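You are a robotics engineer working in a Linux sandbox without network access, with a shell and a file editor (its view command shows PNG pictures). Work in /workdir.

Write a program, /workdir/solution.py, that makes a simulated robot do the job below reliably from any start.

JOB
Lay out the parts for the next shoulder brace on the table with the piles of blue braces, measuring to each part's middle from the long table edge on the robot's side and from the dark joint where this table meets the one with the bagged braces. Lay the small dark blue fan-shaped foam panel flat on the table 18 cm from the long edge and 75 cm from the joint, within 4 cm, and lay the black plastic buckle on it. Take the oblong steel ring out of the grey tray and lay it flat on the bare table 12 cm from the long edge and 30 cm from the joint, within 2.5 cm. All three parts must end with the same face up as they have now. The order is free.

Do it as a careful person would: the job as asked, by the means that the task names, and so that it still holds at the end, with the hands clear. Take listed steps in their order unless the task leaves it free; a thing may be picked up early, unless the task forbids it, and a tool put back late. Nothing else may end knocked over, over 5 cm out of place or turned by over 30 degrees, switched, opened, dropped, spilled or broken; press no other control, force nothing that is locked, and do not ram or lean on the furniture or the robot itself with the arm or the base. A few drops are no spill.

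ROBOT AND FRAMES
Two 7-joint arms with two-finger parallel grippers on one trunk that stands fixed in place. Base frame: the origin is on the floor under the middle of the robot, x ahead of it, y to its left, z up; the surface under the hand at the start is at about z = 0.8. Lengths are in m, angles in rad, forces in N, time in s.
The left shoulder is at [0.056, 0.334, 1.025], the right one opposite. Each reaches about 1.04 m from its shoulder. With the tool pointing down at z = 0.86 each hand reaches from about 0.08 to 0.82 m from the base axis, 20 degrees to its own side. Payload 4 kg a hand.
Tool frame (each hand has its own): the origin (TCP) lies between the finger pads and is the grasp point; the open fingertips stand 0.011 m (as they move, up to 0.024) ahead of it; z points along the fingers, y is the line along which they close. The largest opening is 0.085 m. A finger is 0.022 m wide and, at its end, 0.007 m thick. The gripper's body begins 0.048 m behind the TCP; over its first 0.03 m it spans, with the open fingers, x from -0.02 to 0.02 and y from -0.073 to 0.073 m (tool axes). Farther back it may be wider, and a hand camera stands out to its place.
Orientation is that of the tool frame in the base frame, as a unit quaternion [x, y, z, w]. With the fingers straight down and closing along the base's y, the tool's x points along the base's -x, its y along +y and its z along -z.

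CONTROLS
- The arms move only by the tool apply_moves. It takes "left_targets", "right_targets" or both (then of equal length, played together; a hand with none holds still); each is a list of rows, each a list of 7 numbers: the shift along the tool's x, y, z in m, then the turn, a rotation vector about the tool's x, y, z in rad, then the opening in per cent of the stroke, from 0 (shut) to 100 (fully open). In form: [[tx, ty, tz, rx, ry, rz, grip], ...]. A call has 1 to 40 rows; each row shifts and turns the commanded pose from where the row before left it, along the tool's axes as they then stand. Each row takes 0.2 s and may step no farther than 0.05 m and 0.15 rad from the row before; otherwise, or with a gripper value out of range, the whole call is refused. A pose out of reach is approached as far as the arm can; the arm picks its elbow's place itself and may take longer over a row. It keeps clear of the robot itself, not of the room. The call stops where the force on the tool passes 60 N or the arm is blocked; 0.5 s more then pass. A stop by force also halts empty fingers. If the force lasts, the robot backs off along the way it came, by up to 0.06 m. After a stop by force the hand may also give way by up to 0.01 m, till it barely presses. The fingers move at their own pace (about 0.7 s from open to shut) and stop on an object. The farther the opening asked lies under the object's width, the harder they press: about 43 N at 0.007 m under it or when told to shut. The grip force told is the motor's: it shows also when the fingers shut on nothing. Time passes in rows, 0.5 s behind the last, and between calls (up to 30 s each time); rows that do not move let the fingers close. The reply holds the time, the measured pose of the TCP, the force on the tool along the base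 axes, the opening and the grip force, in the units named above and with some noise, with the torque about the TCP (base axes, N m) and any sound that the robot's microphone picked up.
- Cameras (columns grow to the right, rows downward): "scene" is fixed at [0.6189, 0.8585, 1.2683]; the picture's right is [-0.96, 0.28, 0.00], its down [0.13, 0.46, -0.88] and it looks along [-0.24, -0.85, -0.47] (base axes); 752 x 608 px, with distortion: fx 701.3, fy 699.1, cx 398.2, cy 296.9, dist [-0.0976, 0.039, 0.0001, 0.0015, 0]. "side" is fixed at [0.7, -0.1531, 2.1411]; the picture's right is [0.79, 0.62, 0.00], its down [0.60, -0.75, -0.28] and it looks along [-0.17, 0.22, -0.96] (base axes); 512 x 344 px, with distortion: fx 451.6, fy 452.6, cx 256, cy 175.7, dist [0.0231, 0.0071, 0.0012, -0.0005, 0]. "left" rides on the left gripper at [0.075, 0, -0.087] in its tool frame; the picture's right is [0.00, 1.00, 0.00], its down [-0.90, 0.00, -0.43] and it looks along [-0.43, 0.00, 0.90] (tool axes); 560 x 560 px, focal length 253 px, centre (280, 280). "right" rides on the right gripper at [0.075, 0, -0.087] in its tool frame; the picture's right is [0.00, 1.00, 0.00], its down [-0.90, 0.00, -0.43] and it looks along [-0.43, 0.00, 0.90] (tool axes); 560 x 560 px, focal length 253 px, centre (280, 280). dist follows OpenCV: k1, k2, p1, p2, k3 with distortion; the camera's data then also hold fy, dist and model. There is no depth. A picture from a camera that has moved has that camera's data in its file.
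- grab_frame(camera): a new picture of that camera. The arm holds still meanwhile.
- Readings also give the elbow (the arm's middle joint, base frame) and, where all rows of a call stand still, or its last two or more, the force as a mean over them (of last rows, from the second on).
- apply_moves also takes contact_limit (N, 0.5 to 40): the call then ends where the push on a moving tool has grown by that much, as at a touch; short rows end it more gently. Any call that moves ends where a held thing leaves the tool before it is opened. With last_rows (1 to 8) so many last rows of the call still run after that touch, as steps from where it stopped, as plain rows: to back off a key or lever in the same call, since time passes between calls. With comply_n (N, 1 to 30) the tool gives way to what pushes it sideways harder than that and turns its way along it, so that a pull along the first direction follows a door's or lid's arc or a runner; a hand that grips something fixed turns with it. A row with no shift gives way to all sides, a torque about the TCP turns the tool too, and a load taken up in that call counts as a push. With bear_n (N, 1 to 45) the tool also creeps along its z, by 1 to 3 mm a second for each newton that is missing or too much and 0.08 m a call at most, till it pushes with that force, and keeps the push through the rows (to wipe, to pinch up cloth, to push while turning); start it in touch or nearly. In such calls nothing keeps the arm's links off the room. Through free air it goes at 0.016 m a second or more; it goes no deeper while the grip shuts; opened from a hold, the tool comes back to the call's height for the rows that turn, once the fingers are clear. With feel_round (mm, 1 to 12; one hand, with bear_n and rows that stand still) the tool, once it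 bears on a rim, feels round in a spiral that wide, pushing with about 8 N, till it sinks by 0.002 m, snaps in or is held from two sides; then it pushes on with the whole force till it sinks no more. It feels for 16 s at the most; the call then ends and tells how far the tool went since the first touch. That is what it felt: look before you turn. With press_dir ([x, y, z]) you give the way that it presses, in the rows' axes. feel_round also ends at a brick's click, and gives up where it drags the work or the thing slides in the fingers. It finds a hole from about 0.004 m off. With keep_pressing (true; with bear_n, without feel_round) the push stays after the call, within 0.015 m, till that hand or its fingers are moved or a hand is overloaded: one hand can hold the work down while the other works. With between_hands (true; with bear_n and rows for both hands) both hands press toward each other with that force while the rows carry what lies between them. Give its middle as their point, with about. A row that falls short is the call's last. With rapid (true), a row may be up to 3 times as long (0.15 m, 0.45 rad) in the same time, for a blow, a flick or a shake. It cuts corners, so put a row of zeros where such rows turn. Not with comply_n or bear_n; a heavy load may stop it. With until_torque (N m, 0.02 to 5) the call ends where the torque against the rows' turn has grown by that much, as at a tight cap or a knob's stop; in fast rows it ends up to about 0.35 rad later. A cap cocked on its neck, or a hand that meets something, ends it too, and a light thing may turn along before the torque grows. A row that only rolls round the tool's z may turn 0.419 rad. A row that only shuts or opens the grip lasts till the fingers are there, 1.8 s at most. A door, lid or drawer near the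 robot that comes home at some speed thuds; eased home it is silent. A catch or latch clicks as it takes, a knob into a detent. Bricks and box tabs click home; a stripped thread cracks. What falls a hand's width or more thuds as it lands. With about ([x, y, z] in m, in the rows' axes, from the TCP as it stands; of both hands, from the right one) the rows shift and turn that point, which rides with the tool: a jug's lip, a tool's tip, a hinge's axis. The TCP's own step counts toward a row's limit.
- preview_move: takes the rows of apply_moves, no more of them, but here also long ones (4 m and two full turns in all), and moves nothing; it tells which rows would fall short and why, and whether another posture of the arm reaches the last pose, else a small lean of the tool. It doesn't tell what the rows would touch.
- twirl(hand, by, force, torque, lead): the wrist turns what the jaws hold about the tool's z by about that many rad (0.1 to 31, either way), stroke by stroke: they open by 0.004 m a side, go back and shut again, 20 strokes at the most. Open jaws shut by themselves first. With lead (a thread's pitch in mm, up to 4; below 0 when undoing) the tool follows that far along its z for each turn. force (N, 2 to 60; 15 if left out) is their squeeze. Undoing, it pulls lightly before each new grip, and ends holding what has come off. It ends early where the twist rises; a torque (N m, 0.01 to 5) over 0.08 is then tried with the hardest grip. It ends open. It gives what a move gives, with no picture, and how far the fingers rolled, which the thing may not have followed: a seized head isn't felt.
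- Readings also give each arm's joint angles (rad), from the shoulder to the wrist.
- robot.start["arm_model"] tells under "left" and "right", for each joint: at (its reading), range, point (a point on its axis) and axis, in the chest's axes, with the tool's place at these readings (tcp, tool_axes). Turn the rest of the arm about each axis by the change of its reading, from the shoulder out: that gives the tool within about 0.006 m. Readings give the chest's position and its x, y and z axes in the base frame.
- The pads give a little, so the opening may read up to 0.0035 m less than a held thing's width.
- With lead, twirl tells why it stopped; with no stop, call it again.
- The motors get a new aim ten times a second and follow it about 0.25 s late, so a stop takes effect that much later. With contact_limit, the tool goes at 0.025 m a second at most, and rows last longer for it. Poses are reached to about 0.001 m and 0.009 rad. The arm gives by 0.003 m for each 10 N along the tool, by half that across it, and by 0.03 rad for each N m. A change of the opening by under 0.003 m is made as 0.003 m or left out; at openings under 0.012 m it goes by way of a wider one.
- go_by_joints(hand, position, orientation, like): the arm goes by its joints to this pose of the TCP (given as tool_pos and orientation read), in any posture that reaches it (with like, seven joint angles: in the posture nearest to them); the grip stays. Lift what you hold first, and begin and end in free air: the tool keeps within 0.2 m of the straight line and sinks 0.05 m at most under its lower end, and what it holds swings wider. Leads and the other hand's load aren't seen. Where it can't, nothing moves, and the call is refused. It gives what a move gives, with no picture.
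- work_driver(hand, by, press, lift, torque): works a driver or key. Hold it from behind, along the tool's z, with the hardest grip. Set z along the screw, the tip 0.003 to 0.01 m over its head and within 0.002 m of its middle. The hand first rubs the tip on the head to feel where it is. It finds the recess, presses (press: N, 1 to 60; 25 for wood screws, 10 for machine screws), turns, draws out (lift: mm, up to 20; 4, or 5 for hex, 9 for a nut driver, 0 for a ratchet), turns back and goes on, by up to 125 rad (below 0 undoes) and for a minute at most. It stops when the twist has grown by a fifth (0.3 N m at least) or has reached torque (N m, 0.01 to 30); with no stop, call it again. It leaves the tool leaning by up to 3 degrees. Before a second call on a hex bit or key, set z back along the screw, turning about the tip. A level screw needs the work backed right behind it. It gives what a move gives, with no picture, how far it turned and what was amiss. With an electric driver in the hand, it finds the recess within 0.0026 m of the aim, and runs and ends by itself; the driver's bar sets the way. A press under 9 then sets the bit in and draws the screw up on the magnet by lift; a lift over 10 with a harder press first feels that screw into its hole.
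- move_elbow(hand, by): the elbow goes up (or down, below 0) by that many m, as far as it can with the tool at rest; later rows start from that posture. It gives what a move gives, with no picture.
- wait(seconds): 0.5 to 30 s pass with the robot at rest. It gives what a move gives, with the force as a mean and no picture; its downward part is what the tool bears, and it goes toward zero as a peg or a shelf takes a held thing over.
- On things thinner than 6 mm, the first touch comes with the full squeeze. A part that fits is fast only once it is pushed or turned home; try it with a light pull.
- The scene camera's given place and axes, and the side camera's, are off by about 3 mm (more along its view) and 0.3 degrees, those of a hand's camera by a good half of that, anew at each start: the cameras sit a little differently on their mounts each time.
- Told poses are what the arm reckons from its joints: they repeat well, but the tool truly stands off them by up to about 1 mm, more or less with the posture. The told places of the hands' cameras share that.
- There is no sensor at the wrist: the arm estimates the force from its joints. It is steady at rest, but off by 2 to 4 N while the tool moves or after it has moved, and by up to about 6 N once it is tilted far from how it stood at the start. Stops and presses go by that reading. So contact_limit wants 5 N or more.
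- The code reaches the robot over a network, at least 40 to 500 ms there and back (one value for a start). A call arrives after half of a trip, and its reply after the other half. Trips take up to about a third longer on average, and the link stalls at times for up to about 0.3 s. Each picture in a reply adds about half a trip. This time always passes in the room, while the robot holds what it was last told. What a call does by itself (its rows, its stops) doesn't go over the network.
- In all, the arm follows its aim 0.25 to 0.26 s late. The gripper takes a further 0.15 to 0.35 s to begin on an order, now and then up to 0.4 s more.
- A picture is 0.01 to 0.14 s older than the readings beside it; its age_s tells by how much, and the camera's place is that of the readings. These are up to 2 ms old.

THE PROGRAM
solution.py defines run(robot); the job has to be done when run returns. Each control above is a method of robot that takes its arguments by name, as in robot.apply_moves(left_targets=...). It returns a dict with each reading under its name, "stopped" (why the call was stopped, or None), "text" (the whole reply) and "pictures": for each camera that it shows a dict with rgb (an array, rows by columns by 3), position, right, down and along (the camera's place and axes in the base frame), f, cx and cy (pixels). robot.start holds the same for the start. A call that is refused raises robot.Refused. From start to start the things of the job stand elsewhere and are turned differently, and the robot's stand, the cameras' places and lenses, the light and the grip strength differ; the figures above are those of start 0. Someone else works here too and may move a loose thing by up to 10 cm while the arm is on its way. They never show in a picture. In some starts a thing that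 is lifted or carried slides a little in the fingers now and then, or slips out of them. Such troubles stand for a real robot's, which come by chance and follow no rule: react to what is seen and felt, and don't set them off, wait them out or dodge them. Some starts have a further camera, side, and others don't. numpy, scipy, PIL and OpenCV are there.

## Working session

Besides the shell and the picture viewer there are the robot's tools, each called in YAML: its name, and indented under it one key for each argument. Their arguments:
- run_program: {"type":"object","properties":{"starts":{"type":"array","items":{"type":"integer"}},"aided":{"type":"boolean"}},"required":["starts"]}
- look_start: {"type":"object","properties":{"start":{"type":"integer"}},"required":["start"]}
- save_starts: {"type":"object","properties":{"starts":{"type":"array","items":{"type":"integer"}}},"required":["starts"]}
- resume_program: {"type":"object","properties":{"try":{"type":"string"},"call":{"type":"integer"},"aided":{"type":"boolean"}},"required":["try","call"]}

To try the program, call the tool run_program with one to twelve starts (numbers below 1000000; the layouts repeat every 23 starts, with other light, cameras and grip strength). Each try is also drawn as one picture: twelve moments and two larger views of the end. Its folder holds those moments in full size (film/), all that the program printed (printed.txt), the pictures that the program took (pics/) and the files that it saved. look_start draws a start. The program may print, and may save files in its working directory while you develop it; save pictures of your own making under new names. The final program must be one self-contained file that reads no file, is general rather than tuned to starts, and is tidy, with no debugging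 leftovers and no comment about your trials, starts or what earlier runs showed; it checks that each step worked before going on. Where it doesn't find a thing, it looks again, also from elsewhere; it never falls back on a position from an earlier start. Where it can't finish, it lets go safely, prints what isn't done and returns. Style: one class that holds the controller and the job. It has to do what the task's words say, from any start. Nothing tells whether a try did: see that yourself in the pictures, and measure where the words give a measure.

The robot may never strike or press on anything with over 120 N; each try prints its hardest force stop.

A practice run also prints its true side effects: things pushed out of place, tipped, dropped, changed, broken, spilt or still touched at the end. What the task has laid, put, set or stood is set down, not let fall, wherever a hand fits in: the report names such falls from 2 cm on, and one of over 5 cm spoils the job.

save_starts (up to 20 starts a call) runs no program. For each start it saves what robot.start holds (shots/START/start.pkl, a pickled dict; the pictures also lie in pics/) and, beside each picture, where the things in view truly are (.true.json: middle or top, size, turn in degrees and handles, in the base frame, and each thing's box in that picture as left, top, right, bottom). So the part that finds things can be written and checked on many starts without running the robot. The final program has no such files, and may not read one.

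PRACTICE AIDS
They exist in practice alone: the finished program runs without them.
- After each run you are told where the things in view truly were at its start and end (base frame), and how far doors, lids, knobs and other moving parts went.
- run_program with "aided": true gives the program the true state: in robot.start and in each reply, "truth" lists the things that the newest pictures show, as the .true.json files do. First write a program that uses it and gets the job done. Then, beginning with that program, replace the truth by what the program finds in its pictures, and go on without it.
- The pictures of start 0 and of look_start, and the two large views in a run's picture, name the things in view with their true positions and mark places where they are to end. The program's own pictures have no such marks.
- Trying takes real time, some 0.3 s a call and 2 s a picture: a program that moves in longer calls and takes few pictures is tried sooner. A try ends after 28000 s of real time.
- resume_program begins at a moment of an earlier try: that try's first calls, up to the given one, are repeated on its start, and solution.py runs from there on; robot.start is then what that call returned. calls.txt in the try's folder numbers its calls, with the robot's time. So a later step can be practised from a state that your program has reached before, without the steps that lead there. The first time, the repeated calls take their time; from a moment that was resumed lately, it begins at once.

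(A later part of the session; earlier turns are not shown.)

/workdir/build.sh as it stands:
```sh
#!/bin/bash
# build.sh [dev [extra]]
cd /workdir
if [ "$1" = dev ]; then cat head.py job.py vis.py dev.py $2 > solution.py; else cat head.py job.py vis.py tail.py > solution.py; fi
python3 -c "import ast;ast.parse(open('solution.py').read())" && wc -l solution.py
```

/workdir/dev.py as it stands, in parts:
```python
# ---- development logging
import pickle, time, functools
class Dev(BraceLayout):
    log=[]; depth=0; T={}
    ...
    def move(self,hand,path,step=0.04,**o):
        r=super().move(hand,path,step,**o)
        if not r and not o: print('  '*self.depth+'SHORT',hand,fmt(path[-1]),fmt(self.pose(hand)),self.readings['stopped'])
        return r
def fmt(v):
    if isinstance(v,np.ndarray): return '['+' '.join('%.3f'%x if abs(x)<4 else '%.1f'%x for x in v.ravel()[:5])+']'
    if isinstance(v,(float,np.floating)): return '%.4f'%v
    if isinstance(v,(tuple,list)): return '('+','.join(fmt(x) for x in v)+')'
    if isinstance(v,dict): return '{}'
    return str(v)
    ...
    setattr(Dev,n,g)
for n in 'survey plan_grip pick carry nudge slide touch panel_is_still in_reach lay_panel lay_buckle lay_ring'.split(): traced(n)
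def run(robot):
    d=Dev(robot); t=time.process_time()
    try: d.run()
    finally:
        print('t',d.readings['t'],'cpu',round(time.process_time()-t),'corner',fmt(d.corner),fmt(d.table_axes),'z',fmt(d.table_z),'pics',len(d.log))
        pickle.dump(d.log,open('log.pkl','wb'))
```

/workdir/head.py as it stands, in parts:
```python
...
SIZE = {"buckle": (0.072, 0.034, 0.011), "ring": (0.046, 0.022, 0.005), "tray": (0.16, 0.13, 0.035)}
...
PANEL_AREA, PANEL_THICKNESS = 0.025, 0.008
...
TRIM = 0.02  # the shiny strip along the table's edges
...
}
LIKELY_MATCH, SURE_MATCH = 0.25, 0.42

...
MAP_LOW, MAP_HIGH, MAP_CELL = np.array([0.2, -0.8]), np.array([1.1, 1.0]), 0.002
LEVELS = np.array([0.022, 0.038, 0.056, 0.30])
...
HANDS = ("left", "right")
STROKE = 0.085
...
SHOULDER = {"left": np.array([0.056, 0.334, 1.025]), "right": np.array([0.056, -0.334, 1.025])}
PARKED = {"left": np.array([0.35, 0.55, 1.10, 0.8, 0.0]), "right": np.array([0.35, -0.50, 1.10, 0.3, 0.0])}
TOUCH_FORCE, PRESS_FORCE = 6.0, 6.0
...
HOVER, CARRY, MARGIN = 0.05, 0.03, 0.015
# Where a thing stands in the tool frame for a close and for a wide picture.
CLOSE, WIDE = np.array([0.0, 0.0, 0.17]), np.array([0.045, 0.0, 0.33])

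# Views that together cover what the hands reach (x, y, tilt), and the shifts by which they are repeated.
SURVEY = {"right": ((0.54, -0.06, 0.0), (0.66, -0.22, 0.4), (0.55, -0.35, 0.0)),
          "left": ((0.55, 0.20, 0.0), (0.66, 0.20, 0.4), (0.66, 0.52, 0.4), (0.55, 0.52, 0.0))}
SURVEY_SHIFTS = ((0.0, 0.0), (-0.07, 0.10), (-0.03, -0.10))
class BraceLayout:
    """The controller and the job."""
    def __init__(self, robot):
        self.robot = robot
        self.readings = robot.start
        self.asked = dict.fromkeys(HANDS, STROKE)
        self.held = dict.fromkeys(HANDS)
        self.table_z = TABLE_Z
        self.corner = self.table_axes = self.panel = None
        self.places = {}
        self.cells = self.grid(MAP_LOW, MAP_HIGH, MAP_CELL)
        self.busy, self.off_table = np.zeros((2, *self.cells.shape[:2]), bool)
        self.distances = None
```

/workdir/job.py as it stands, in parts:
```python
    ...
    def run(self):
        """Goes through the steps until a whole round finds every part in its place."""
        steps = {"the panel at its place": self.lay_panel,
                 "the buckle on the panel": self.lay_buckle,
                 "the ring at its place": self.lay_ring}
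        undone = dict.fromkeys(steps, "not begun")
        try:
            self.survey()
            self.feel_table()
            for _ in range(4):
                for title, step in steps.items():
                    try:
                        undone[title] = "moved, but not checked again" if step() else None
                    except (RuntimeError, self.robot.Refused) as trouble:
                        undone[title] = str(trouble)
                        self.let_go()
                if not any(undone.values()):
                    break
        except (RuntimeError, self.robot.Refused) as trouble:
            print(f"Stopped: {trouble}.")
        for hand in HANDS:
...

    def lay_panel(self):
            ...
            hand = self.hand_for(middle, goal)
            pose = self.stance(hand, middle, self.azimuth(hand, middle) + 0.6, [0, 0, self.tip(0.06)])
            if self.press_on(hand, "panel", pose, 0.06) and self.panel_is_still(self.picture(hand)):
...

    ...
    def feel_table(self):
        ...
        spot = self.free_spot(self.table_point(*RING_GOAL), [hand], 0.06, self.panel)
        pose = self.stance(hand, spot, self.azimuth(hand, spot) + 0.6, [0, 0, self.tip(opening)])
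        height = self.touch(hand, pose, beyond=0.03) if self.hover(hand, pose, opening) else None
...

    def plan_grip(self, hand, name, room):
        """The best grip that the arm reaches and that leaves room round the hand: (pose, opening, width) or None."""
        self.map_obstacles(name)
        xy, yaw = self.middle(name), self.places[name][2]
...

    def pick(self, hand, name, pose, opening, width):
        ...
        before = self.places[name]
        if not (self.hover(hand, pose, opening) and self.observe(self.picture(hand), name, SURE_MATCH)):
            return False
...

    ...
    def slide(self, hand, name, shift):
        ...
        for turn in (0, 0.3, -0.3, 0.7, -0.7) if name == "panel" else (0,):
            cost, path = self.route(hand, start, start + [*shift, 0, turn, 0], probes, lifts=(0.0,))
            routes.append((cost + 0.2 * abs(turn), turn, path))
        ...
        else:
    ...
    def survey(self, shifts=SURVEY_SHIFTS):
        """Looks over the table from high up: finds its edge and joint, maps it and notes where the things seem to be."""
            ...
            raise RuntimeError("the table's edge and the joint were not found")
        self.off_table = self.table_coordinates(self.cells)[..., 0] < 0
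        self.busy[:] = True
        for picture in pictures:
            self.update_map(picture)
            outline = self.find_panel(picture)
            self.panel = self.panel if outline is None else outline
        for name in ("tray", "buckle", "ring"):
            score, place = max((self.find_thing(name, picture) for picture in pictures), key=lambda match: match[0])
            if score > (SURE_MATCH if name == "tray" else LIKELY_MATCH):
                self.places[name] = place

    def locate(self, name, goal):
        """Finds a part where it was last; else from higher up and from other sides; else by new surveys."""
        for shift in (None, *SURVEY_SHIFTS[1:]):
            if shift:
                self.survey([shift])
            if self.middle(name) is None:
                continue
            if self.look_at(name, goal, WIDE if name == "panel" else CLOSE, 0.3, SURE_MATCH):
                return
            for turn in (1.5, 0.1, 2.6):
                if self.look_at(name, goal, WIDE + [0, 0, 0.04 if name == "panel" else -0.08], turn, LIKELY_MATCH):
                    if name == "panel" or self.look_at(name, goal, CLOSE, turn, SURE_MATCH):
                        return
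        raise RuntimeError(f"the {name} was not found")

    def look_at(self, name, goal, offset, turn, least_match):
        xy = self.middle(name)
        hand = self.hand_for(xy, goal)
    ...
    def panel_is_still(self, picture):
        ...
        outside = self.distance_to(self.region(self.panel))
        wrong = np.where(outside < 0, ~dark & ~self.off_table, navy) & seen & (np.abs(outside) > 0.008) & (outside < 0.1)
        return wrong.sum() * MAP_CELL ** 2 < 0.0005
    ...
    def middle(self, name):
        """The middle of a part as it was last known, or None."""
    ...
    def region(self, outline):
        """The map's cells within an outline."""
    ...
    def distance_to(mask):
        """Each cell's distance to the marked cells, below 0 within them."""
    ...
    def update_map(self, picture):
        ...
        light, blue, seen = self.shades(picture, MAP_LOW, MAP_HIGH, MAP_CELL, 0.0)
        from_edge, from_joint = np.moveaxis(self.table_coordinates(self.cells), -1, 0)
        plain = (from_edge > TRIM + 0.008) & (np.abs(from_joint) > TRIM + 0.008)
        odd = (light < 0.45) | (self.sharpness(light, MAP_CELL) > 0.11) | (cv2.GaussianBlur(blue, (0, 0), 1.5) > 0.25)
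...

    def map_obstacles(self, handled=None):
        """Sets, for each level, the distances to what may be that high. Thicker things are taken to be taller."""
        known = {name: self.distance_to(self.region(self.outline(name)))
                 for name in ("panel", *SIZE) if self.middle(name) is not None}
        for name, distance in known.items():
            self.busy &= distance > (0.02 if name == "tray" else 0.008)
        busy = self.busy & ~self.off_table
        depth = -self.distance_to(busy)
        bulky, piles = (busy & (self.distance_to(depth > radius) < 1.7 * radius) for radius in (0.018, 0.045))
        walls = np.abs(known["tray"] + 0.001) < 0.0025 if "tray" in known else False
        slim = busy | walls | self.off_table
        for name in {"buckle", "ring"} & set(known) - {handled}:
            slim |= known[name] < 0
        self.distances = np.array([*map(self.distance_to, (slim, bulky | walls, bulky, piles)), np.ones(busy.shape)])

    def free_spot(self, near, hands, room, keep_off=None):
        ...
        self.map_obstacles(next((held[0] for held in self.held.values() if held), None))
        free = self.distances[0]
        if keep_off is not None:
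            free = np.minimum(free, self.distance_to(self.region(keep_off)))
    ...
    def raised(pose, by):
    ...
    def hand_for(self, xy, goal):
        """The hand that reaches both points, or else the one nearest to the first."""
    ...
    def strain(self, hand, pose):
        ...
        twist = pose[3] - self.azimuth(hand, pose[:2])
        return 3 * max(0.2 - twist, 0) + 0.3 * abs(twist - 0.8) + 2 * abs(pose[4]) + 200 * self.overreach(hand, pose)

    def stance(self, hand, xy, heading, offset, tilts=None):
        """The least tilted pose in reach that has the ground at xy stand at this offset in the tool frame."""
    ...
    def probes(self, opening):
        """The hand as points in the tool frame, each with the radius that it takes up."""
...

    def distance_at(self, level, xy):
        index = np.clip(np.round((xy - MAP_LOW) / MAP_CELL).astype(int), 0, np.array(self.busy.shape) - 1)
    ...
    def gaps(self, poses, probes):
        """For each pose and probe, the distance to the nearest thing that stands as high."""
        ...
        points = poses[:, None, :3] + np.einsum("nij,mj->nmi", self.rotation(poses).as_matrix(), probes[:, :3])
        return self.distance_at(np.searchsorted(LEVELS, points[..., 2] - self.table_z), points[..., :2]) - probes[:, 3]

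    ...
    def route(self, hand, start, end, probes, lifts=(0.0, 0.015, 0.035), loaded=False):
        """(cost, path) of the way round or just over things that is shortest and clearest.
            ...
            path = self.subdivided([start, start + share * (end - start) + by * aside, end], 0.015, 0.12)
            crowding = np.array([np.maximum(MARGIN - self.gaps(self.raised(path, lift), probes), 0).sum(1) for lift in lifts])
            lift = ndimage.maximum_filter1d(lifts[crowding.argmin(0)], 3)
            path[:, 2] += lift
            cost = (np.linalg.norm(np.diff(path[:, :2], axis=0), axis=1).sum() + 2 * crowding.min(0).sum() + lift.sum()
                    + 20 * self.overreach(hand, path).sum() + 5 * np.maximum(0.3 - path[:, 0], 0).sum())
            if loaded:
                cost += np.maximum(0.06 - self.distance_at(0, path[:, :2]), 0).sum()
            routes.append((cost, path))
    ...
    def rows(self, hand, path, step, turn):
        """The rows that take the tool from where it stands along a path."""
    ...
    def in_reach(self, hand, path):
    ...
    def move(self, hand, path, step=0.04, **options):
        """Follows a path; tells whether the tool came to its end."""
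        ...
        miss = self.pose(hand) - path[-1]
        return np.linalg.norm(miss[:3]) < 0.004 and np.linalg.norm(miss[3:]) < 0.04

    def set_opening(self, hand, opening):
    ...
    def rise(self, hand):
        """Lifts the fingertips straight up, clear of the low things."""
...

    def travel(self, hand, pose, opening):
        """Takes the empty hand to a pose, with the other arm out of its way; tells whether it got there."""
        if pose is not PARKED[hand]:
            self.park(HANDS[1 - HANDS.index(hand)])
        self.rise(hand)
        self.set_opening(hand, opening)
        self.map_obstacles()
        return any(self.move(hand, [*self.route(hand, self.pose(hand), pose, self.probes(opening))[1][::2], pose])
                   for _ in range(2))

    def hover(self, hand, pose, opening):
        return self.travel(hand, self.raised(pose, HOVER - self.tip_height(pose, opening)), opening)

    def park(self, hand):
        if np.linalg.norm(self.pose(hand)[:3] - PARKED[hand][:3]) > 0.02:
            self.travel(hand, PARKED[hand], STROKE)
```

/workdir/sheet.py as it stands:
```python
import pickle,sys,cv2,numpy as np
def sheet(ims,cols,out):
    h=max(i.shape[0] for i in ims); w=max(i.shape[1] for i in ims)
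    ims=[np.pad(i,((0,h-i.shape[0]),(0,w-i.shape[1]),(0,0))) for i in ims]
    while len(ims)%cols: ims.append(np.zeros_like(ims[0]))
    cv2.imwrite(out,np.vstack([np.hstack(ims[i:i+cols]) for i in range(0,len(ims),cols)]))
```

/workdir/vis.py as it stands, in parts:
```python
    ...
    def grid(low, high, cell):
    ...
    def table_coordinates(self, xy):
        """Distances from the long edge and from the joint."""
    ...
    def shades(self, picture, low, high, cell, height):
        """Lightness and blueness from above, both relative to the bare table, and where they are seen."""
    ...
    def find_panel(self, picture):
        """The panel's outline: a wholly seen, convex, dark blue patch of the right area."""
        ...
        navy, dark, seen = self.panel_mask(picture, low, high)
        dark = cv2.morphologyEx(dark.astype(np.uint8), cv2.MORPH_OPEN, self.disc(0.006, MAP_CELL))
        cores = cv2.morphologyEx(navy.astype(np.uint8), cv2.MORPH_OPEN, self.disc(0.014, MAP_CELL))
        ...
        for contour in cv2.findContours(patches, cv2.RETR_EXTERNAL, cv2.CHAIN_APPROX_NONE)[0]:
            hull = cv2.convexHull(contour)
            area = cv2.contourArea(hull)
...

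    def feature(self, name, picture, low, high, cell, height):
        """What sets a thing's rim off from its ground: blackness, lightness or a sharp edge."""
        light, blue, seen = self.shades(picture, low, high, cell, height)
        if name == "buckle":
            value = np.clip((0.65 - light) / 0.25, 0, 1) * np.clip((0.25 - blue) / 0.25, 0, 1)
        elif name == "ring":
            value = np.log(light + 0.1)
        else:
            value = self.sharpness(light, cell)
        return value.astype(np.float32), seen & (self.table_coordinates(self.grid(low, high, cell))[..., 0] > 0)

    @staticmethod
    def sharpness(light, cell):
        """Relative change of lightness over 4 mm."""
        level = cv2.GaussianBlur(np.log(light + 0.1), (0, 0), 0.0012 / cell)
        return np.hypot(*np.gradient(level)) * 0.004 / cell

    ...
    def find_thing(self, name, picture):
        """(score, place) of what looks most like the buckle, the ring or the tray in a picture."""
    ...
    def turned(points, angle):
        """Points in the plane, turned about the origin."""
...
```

View /workdir/v/map.png

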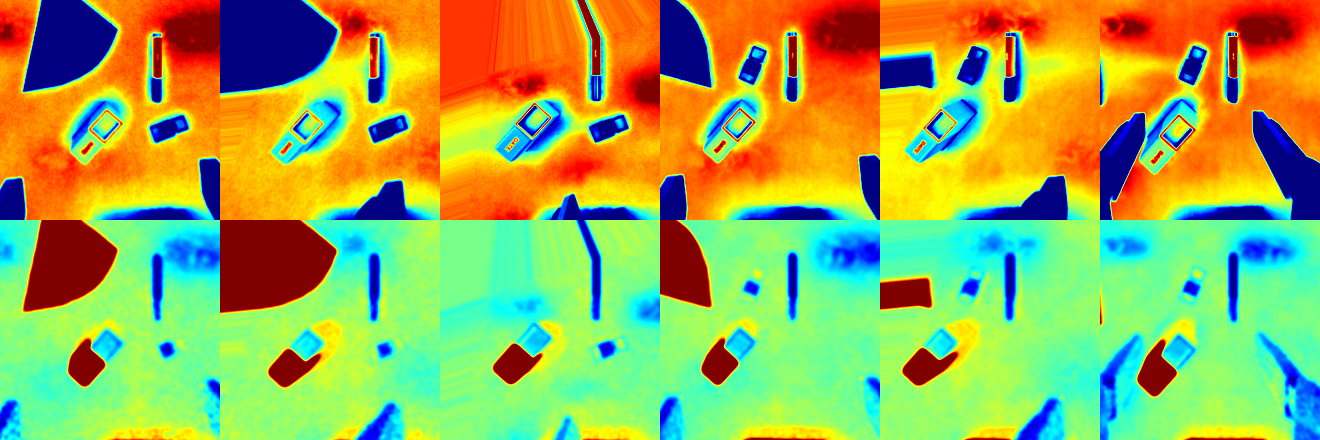

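```bash
cd /workdir && cat > ed.py <<'E'
def sub(path, old, new, count=1):
    s=open(path).read()
    assert s.count(old)==count, (s.count(old), old)
    open(path,'w').write(s.replace(old,new))
def method(path, name, new):
    """replace a whole method (without its decorator)"""
    import re
    s=open(path).read()
    i=s.index(f'    def {name}(')
    m=re.search(r'\n\n(    def |    @|    # ---)', s[i:])
    j=i+m.start()+1 if m else len(s)
    open(path,'w').write(s[:i]+new.strip('\n')+'\n'+s[j:])
E
python3 - <<'E'
from ed import *
method('job.py','update_map','''
    def known_things(self):
        """The distances to the things whose outline is known, and the cells that they and their shadows take up."""
        known = {name: self.distance_to(self.region(self.outline(name)))
                 for name in ("panel", *SIZE) if self.middle(name) is not None}
        return known, np.any([distance < (0.025 if name == "tray" else 0.009) for name, distance in known.items()], axis=0)

    def update_map(self, picture):
        """Clears the map where a picture shows bare table, and marks the things that it shows from straight above."""
        light, blue, seen = self.shades(picture, MAP_LOW, MAP_HIGH, MAP_CELL, 0.0)
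        from_edge, from_joint = np.moveaxis(self.table_coordinates(self.cells), -1, 0)
        seen = self.morphed(seen, cv2.MORPH_ERODE, 0.01)
        plain = seen & (from_edge > TRIM + 0.008) & (np.abs(from_joint) > TRIM + 0.008) & ~self.known_things()[1]
        marked = (light < 0.4) | (self.sharpness(light, MAP_CELL) > 0.13) | (cv2.GaussianBlur(blue, (0, 0), 1.5) > 0.25)
        surely, maybe = (self.morphed(self.morphed(odd & plain, cv2.MORPH_CLOSE, 0.03), cv2.MORPH_ERODE, 0.006)
                         for odd in (marked, marked | (light < 0.76)))
        eye = picture["position"]
        steep = np.linalg.norm(self.cells - eye[:2], axis=-1) < 0.4 * (eye[2] - self.table_z)
        self.busy = np.where(self.morphed(seen, cv2.MORPH_ERODE, 0.02), maybe & self.busy | surely & steep, self.busy)
''')
method('job.py','map_obstacles','''
    def map_obstacles(self, handled=None):
        """Sets, for each level, the distances to what may be that high. Thicker things are taken to be taller."""
        known, taken = self.known_things()
        self.busy &= ~taken
        slim = self.morphed(self.busy & (self.from_edge > 0), cv2.MORPH_OPEN, 0.006)
        depth = -self.distance_to(slim)
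        bulky, piles = (slim & (self.distance_to(depth > radius) < 2 * radius) for radius in (0.02, 0.055))
        walls = np.abs(known["tray"] + 0.001) < 0.0025 if "tray" in known else False
        for name in {"buckle", "ring"} & set(known) - {handled}:
            slim |= known[name] < 0
        self.distances = np.array([*map(self.distance_to, (slim | walls, bulky | walls, bulky, piles)), np.ones(slim.shape)])
        self.free_ground = np.minimum(self.distances[0], self.from_edge - TRIM)
''')
sub('job.py','        free = self.distances[0]\n','        free = self.free_ground\n')
sub('job.py','self.off_table = self.table_coordinates(self.cells)[..., 0] < 0','self.from_edge = self.table_coordinates(self.cells)[..., 0]')
sub('job.py','~dark & ~self.off_table','~dark & (self.from_edge > 0.004)')
sub('job.py','''        from_edge, from_joint = np.moveaxis(self.table_coordinates(self.cells), -1, 0)
''','''        from_joint = self.table_coordinates(self.cells)[..., 1]
''')
sub('job.py','seen & (from_edge > TRIM','seen & (self.from_edge > TRIM')
sub('head.py','''        self.busy, self.off_table = np.zeros((2, *self.cells.shape[:2]), bool)
        self.distances = None
''','''        self.busy = np.zeros(self.cells.shape[:2], bool)
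        self.from_edge = np.ones(self.busy.shape)
        self.distances = self.free_ground = None
''')
sub('job.py','''        self.busy[:] = True
        for picture in pictures:
            self.update_map(picture)
            outline''','''        for picture in pictures:
            outline''')
sub('job.py','''                self.places[name] = place

    def locate''','''                self.places[name] = place
        self.busy[:] = True
        for picture in pictures:
            self.update_map(picture)

    def locate''')
method('job.py','locate','''
    def locate(self, name, goal):
        """Finds a part where it was last; else from higher up and from other sides; else by new surveys."""
        near, far = (WIDE, WIDE + [0, 0, 0.04]) if name == "panel" else (CLOSE, WIDE - [0, 0, 0.08])
        for shift in (None, *SURVEY_SHIFTS[1:]):
            if shift:
                self.survey([shift])
            if self.middle(name) is None:
                continue
            if self.look_at(name, goal, near, TWISTS, SURE_MATCH):
                return
            for twist in TWISTS:
                if self.look_at(name, goal, far, [twist], LIKELY_MATCH):
                    if name == "panel" or self.look_at(name, goal, near, [twist, *TWISTS], SURE_MATCH):
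                        return
        raise RuntimeError(f"the {name} was not found")
''')
method('job.py','look_at','''
    def look_at(self, name, goal, offset, twists, least_match):
        """Looks at a part's last place from the first of these sides that is free; tells whether it was seen."""
        xy = self.middle(name)
        hand = self.hand_for(xy, goal)
        poses = (self.stance(hand, xy, self.azimuth(hand, xy) + twist, offset) for twist in twists)
        return any(self.travel(hand, pose, STROKE) for pose in poses) and self.observe(hand, name, least_match)
''')
method('job.py','observe','''
    def observe(self, hand, name, least_match):
        """Takes a part's place, the tray's and the map from a new picture; tells whether it shows the part."""
        picture = self.picture(hand)
        if "tray" not in self.places or np.linalg.norm(self.middle("tray") - picture["position"][:2]) < 0.35:
            score, place = self.find_thing("tray", picture)
            if score > SURE_MATCH:
                self.places["tray"] = place
        if name == "panel":
            outline = self.find_panel(picture)
            found = outline is not None
            self.panel = outline if found else self.panel
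        else:
            score, place = self.find_thing(name, picture)
            found = score > least_match
            self.places[name] = place if found else self.places[name]
        self.update_map(picture)
        return found
''')
sub('job.py','self.observe(self.picture(hand), name, SURE_MATCH)','self.observe(hand, name, SURE_MATCH)')
method('job.py','distance_at','''
    def cell_of(self, xy):
        index = np.clip(np.round((xy - MAP_LOW) / MAP_CELL).astype(int), 0, np.array(self.busy.shape) - 1)
        return index[..., 0], index[..., 1]
''')
sub('job.py','''        return self.distance_at(np.searchsorted(LEVELS, points[..., 2] - self.table_z), points[..., :2]) - probes[:, 3]''',
'''        levels = np.searchsorted(LEVELS, points[..., 2] - self.table_z)
        return self.distances[(levels, *self.cell_of(points[..., :2]))] - probes[:, 3]''')
sub('job.py','''            crowding = np.array([np.maximum(MARGIN - self.gaps(self.raised(path, lift), probes), 0).sum(1) for lift in lifts])
''','''            gaps = np.array([self.gaps(self.raised(path, lift), probes) for lift in lifts])
            crowding = (np.maximum(1 - gaps / (2 * MARGIN), 0) ** 2).sum(2)
''')
sub('job.py','+ 2 * crowding.min(0).sum() + lift.sum()','+ 0.1 * crowding.min(0).sum() + lift.sum()')
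sub('job.py','lifts[crowding.argmin(0)]','lifts[(0.1 * crowding + lifts[:, None]).argmin(0)]')
sub('job.py','self.distance_at(0, path[:, :2])','self.free_ground[self.cell_of(path[:, :2])]')
sub('job.py','probes, lifts=(0.0,))','probes, lifts=(0.0,), loaded=True)')
sub('job.py','3 * max(0.2 - twist, 0) + 0.3 * abs(twist - 0.8)','1.5 * max(0.5 - twist, 0) + 0.3 * abs(twist - 1.0)')
sub('job.py','self.azimuth(hand, middle) + 0.6','self.azimuth(hand, middle) + TWISTS[0]')
sub('job.py','self.azimuth(hand, spot) + 0.6','self.azimuth(hand, spot) + TWISTS[0]')
sub('job.py','np.linalg.norm(miss[:3]) < 0.004 and np.linalg.norm(miss[3:]) < 0.04','np.linalg.norm(miss[:3]) < 0.01 and np.linalg.norm(miss[3:]) < 0.05')
method('job.py','travel','''
    def travel(self, hand, pose, opening):
        """Takes the empty hand to a pose that is free, with the other arm out of its way; tells whether it got there."""
        self.map_obstacles()
        if self.gaps(pose, self.probes(opening)).min() < 0:
            return False
        if pose is not PARKED[hand]:
            self.park(HANDS[1 - HANDS.index(hand)])
        self.rise(hand)
        self.set_opening(hand, opening)
        for _ in range(2):
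            if self.move(hand, [*self.route(hand, self.pose(hand), pose, self.probes(opening))[1][::2], pose]):
                return True
            self.ease(hand)
        return False

    def ease(self, hand):
        """Draws the hand in and turns it a little, away from the ends of the arm's reach and of its last joint."""
        pose = self.pose(hand)
        azimuth = self.azimuth(hand, pose[:2])
        turn = np.clip(azimuth + np.pi / 2 - pose[3], -0.4, 0.4)
        self.move(hand, [pose + [-0.02 * np.cos(azimuth), -0.02 * np.sin(azimuth), 0, turn, 0]])
''')
sub('head.py','1.10, 0.8, 0.0]','1.12, 1.2, 0.0]'); sub('head.py','1.10, 0.3, 0.0]','1.12, 0.4, 0.0]')
sub('head.py','''np.array([0.045, 0.0, 0.33])
''','''np.array([0.045, 0.0, 0.33])
# Headings to look from, counted from the direction in which the arm reaches out.
TWISTS = (0.8, 0.2, 1.7, 2.8)
''')
sub('head.py','LIKELY_MATCH, SURE_MATCH = 0.25, 0.42','LIKELY_MATCH, SURE_MATCH = 0.28, 0.42')
method('vis.py','feature','''
    def feature(self, name, picture, low, high, cell, height):
        """What sets a thing's rim off from its ground (blackness, a warm sheen or a sharp edge), and where it may lie."""
        light, blue, seen = self.shades(picture, low, high, cell, height)
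        if name == "buckle":
            value = np.clip((0.65 - light) / 0.25, 0, 1) * np.clip((0.25 - blue) / 0.25, 0, 1)
        elif name == "ring":
            value = 0.55 * np.log(light + 0.1) - 3 * blue
        else:
            value = self.sharpness(light, cell)
        points = self.grid(low, high, cell)
        on_braces = cv2.GaussianBlur(blue, (0, 0), 0.006 / cell) > 0.15
        if self.panel is not None:
            on_braces &= np.linalg.norm(points - self.middle("panel"), axis=-1) > np.sqrt(PANEL_AREA)
        return value.astype(np.float32), seen & ~on_braces & (self.table_coordinates(points)[..., 0] > 0)
''')
method('vis.py','disc','''
    def morphed(mask, operation, diameter):
        """A mask of the map's scale, eroded, dilated, opened or closed by a disc."""
        size = int(round(diameter / MAP_CELL)) | 1
        disc = cv2.getStructuringElement(cv2.MORPH_ELLIPSE, (size, size))
        return cv2.morphologyEx(mask.astype(np.uint8), operation, disc).astype(bool)
''')
s=open('vis.py').read()
i=s.index('        dark = cv2.morphologyEx(dark'); k=s.index('            hull = cv2.convexHull(contour)')
s=s[:i]+'''        cores = self.morphed(self.morphed(navy, cv2.MORPH_OPEN, 0.014), cv2.MORPH_CLOSE, 0.05)
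        patches = self.morphed(dark, cv2.MORPH_OPEN, 0.006) & self.morphed(cores, cv2.MORPH_DILATE, 0.03)
        hidden = self.morphed(~seen, cv2.MORPH_DILATE, 0.006)
        hidden[[0, -1]] = hidden[:, [0, -1]] = True
        for contour in cv2.findContours(patches.astype(np.uint8), cv2.RETR_EXTERNAL, cv2.CHAIN_APPROX_NONE)[0]:
'''+s[k:]
open('vis.py','w').write(s)
sub('job.py','''        for name in ("tray", "buckle", "ring"):
            score, place = max(''','''        for name in ("tray", "buckle", "ring"):
            score, place = max(''')
sub('dev.py',"self.readings['stopped'])","self.readings['stopped'],[l[:150] for l in self.readings['text'].split('\\n') if 'reach' in l])")
sub('dev.py',"def fmt(v):",'''    def in_reach(self,hand,path):
        t=self.robot.preview_move(**{hand+"_targets":self.rows(hand,path,1.0,0.8)[:40]})["text"]
        ok="every row is in reach" in t
        if not ok: print('PREVIEW',fmt(path[-1]),t[:330].replace('\\n',' '))
        return ok
def fmt(v):''')
sub('dev.py'," in_reach lay_panel"," lay_panel")
E
cat > evalmap.py <<'E'
# evalmap.py run:last ...   the map after replaying the pictures up to last
import pickle,sys,glob,time,numpy as np,cv2
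from sheet import sheet
exec(open('head.py').read()+open('job.py').read()+open('vis.py').read())
class R: start={}
ims=[]
for spec in sys.argv[1:]:
    run,last=spec.split(':'); last=int(last)
    L=pickle.load(open(f'runs/{run}/log.pkl','rb')); j=BraceLayout(R)
    j.corner=L[7]['corner']; j.table_axes=L[7]['axes']; j.from_edge=j.table_coordinates(j.cells)[...,0]; j.busy[:]=True
    for i,e in enumerate(L[:last+1]):
        n=L[min(max(i+1,7),len(L)-1)]; j.places=n['places']; j.panel=n['panel']
        j.update_map(e['pic'])
        if i>=6: j.map_obstacles()
    im=np.full((*j.busy.shape,3),255,np.uint8); im[j.from_edge<0]=220; im[j.region(j.panel)]=(200,255,200)
    for k,c in enumerate([(160,160,160),(255,0,0),(0,140,255),(0,0,160)]): im[j.distances[k]<0]=c
    for n,(l,w) in (('blue date stamp',(.103,.042)),('marker pen',(.135,.02))):
        a=L[last]['truth'].get(n)
        if a:
            P=j.turned(np.array([[1,1],[-1,1],[-1,-1],[1,-1]])*[l/2,w/2],np.radians(a['yaw']))+a['centre'][:2]
            cv2.polylines(im,[np.round((P-MAP_LOW)/MAP_CELL).astype(np.int32)[:,::-1]],True,(0,0,0))
    ims.append(im[50:400,100:850])
sheet(ims,2,'v/map.png')
E
python3 evalmap.py 008_start0:6 008_start0:11 008_start3:6 008_start3:22
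```

```text
(no output)
```

View /workdir/v/map.png

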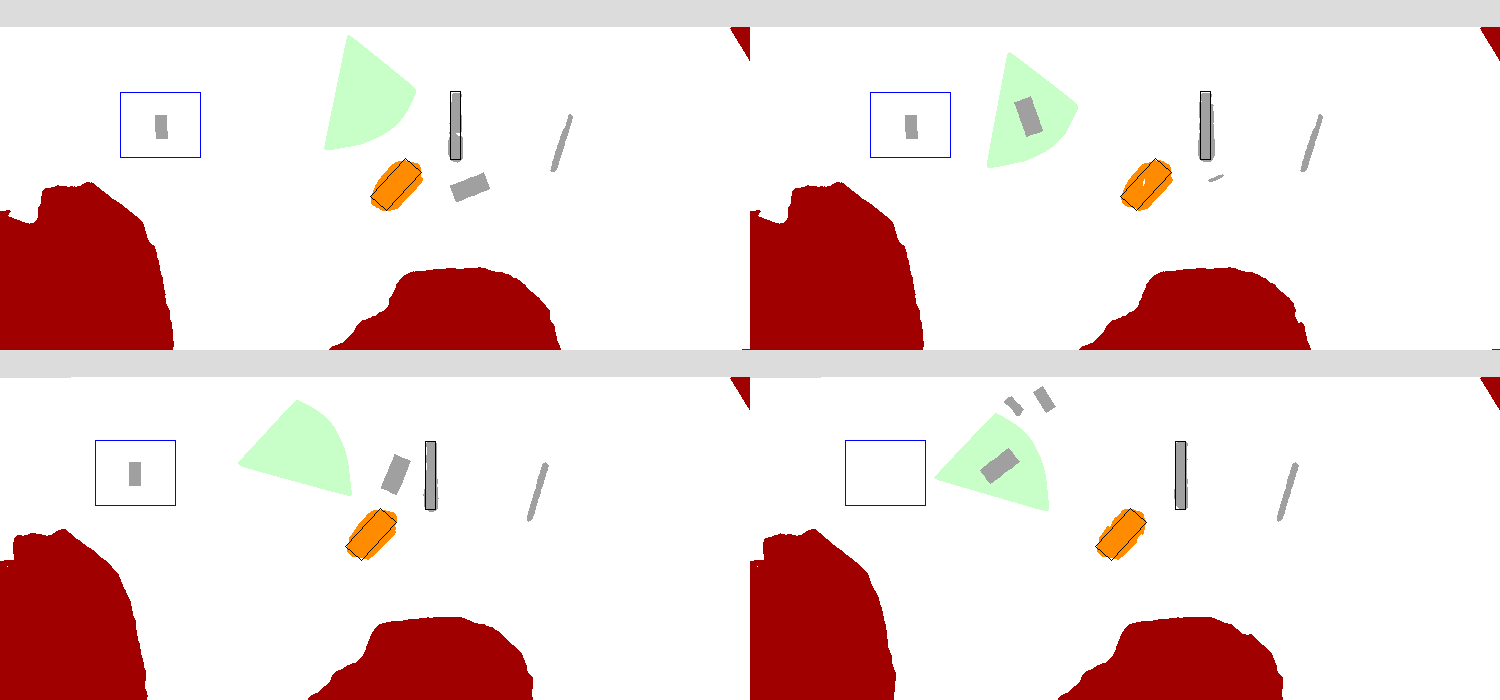

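```bash
cd /workdir && python3 - <<'E'
from ed import *
sub('job.py','slim = self.morphed(self.busy & (self.from_edge > 0), cv2.MORPH_OPEN, 0.006)','slim = self.morphed(self.morphed(self.busy & (self.from_edge > 0), cv2.MORPH_CLOSE, 0.01), cv2.MORPH_OPEN, 0.006)')
# keep the tool's reply short: details go to a file
s=open('dev.py').read()
s=s.replace("import pickle, time, functools\n","import pickle, time, functools, builtins\n_f=open('trace.txt','w')\ndef print(*a):\n    builtins.print(*a,file=_f,flush=True)\n    if str(a[0]).startswith(('Not done','Stopped','END')): builtins.print(*a)\n")
s=s.replace("print('t',d.readings","print('END t',d.readings")
open('dev.py','w').write(s)
E
./build.sh dev
```

```text
910 solution.py
```

run_program:
  starts: [0,3,5,7]
  aided: true

```text
start 0: the program ran to its end; ended at 300 s after 133 calls; force stops 0; side effects: none; picture: runs/010_start0/film.png
truly, at the start (base frame, m): foam panel middle [0.481, 0.14, 0.805], turned 0.0 degrees; buckle middle [0.671, 0.338, 0.805], turned -69.0 degrees; strap ring middle [0.55, -0.28, 0.806], turned 0.0 degrees; marker pen middle [0.55, 0.31, 0.809], turned 0.0 degrees; empty grey tray middle [0.55, -0.28, 0.817], turned 0.0 degrees; blue date stamp middle [0.668, 0.191, 0.825], turned -42.0 degrees; pen middle [0.585, 0.52, 0.805], turned -17.0 degrees
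truly, at the end (base frame, m): foam panel middle [0.518, -0.056, 0.804]; buckle middle [0.534, -0.043, 0.814], turned -126.0 degrees; strap ring middle [0.473, 0.396, 0.802], turned 58.0 degrees; pen middle [0.585, 0.52, 0.805], turned -17.0 degrees; empty grey tray middle [0.55, -0.28, 0.817], turned 0.0 degrees; marker pen middle [0.55, 0.31, 0.809], turned 0.0 degrees
END t 299.6 cpu 44 corner [0.354 0.699] [1.000 0.000 0.000 -1.000] z 0.7998 pics 23

start 3: the program ran to its end; ended at 389 s after 191 calls; force stops 0; side effects: none; picture: runs/010_start3/film.png
truly, at the start (base frame, m): foam panel middle [0.491, -0.012, 0.805], turned 86.0 degrees; buckle middle [0.546, 0.184, 0.805], turned -23.0 degrees; strap ring middle [0.55, -0.33, 0.806], turned 0.0 degrees; marker pen middle [0.55, 0.26, 0.809], turned 0.0 degrees; empty grey tray middle [0.55, -0.33, 0.817], turned 0.0 degrees; blue date stamp middle [0.668, 0.141, 0.825], turned -42.0 degrees
truly, at the end (base frame, m): foam panel middle [0.546, -0.103, 0.804]; buckle middle [0.532, -0.09, 0.814], turned -23.0 degrees; strap ring middle [0.472, 0.35, 0.802], turned 57.0 degrees; pen middle [0.585, 0.47, 0.805], turned -17.0 degrees; empty grey tray middle [0.55, -0.33, 0.817], turned 0.0 degrees
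END t 388.7 cpu 67 corner [0.353 0.651] [1.000 0.001 0.001 -1.000] z 0.7998 pics 36

start 5: the program ran to its end; ended at 403 s after 201 calls; force stops 0; side effects: none; picture: runs/010_start5/film.png
truly, at the start (base frame, m): foam panel middle [0.447, -0.001, 0.805], turned -93.0 degrees; buckle middle [0.675, 0.315, 0.805], turned -146.0 degrees; strap ring middle [0.55, -0.28, 0.806], turned 0.0 degrees; marker pen middle [0.55, 0.31, 0.809], turned 0.0 degrees; pen middle [0.585, 0.52, 0.805], turned -17.0 degrees; blue date stamp middle [0.668, 0.191, 0.825], turned -42.0 degrees; empty grey tray middle [0.55, -0.28, 0.817], turned 0.0 degrees
truly, at the end (base frame, m): foam panel middle [0.512, -0.034, 0.804]; buckle middle [0.521, -0.051, 0.814], turned -116.0 degrees; strap ring middle [0.468, 0.396, 0.802], turned 149.0 degrees; pen middle [0.585, 0.52, 0.805], turned -17.0 degrees; empty grey tray middle [0.55, -0.28, 0.817], turned 0.0 degrees; marker pen middle [0.55, 0.31, 0.809], turned 0.0 degrees
END t 402.8 cpu 49 corner [0.347 0.697] [1.000 0.003 0.003 -1.000] z 0.8000 pics 29

start 7: the program ran to its end; ended at 325 s after 155 calls; force stops 1, the hardest at 60 N; side effects: none; picture: runs/010_start7/film.png
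truly, at the start (base frame, m): foam panel middle [0.481, 0.09, 0.805], turned 0.0 degrees; buckle middle [0.822, 0.538, 0.805], turned 28.0 degrees; strap ring middle [0.55, -0.33, 0.806], turned 0.0 degrees; empty grey tray middle [0.55, -0.33, 0.817], turned 0.0 degrees; marker pen middle [0.55, 0.26, 0.809], turned 0.0 degrees; blue date stamp middle [0.668, 0.141, 0.825], turned -42.0 degrees; pen middle [0.585, 0.47, 0.805], turned -17.0 degrees
truly, at the end (base frame, m): foam panel middle [0.517, -0.104, 0.804]; buckle middle [0.528, -0.094, 0.814], turned 28.0 degrees; strap ring middle [0.468, 0.353, 0.802], turned 44.0 degrees; pen middle [0.585, 0.47, 0.805], turned -17.0 degrees; empty grey tray middle [0.55, -0.33, 0.817], turned 0.0 degrees
END t 325.3 cpu 48 corner [0.349 0.654] [1.000 -0.001 -0.001 -1.000] z 0.8002 pics 28
```

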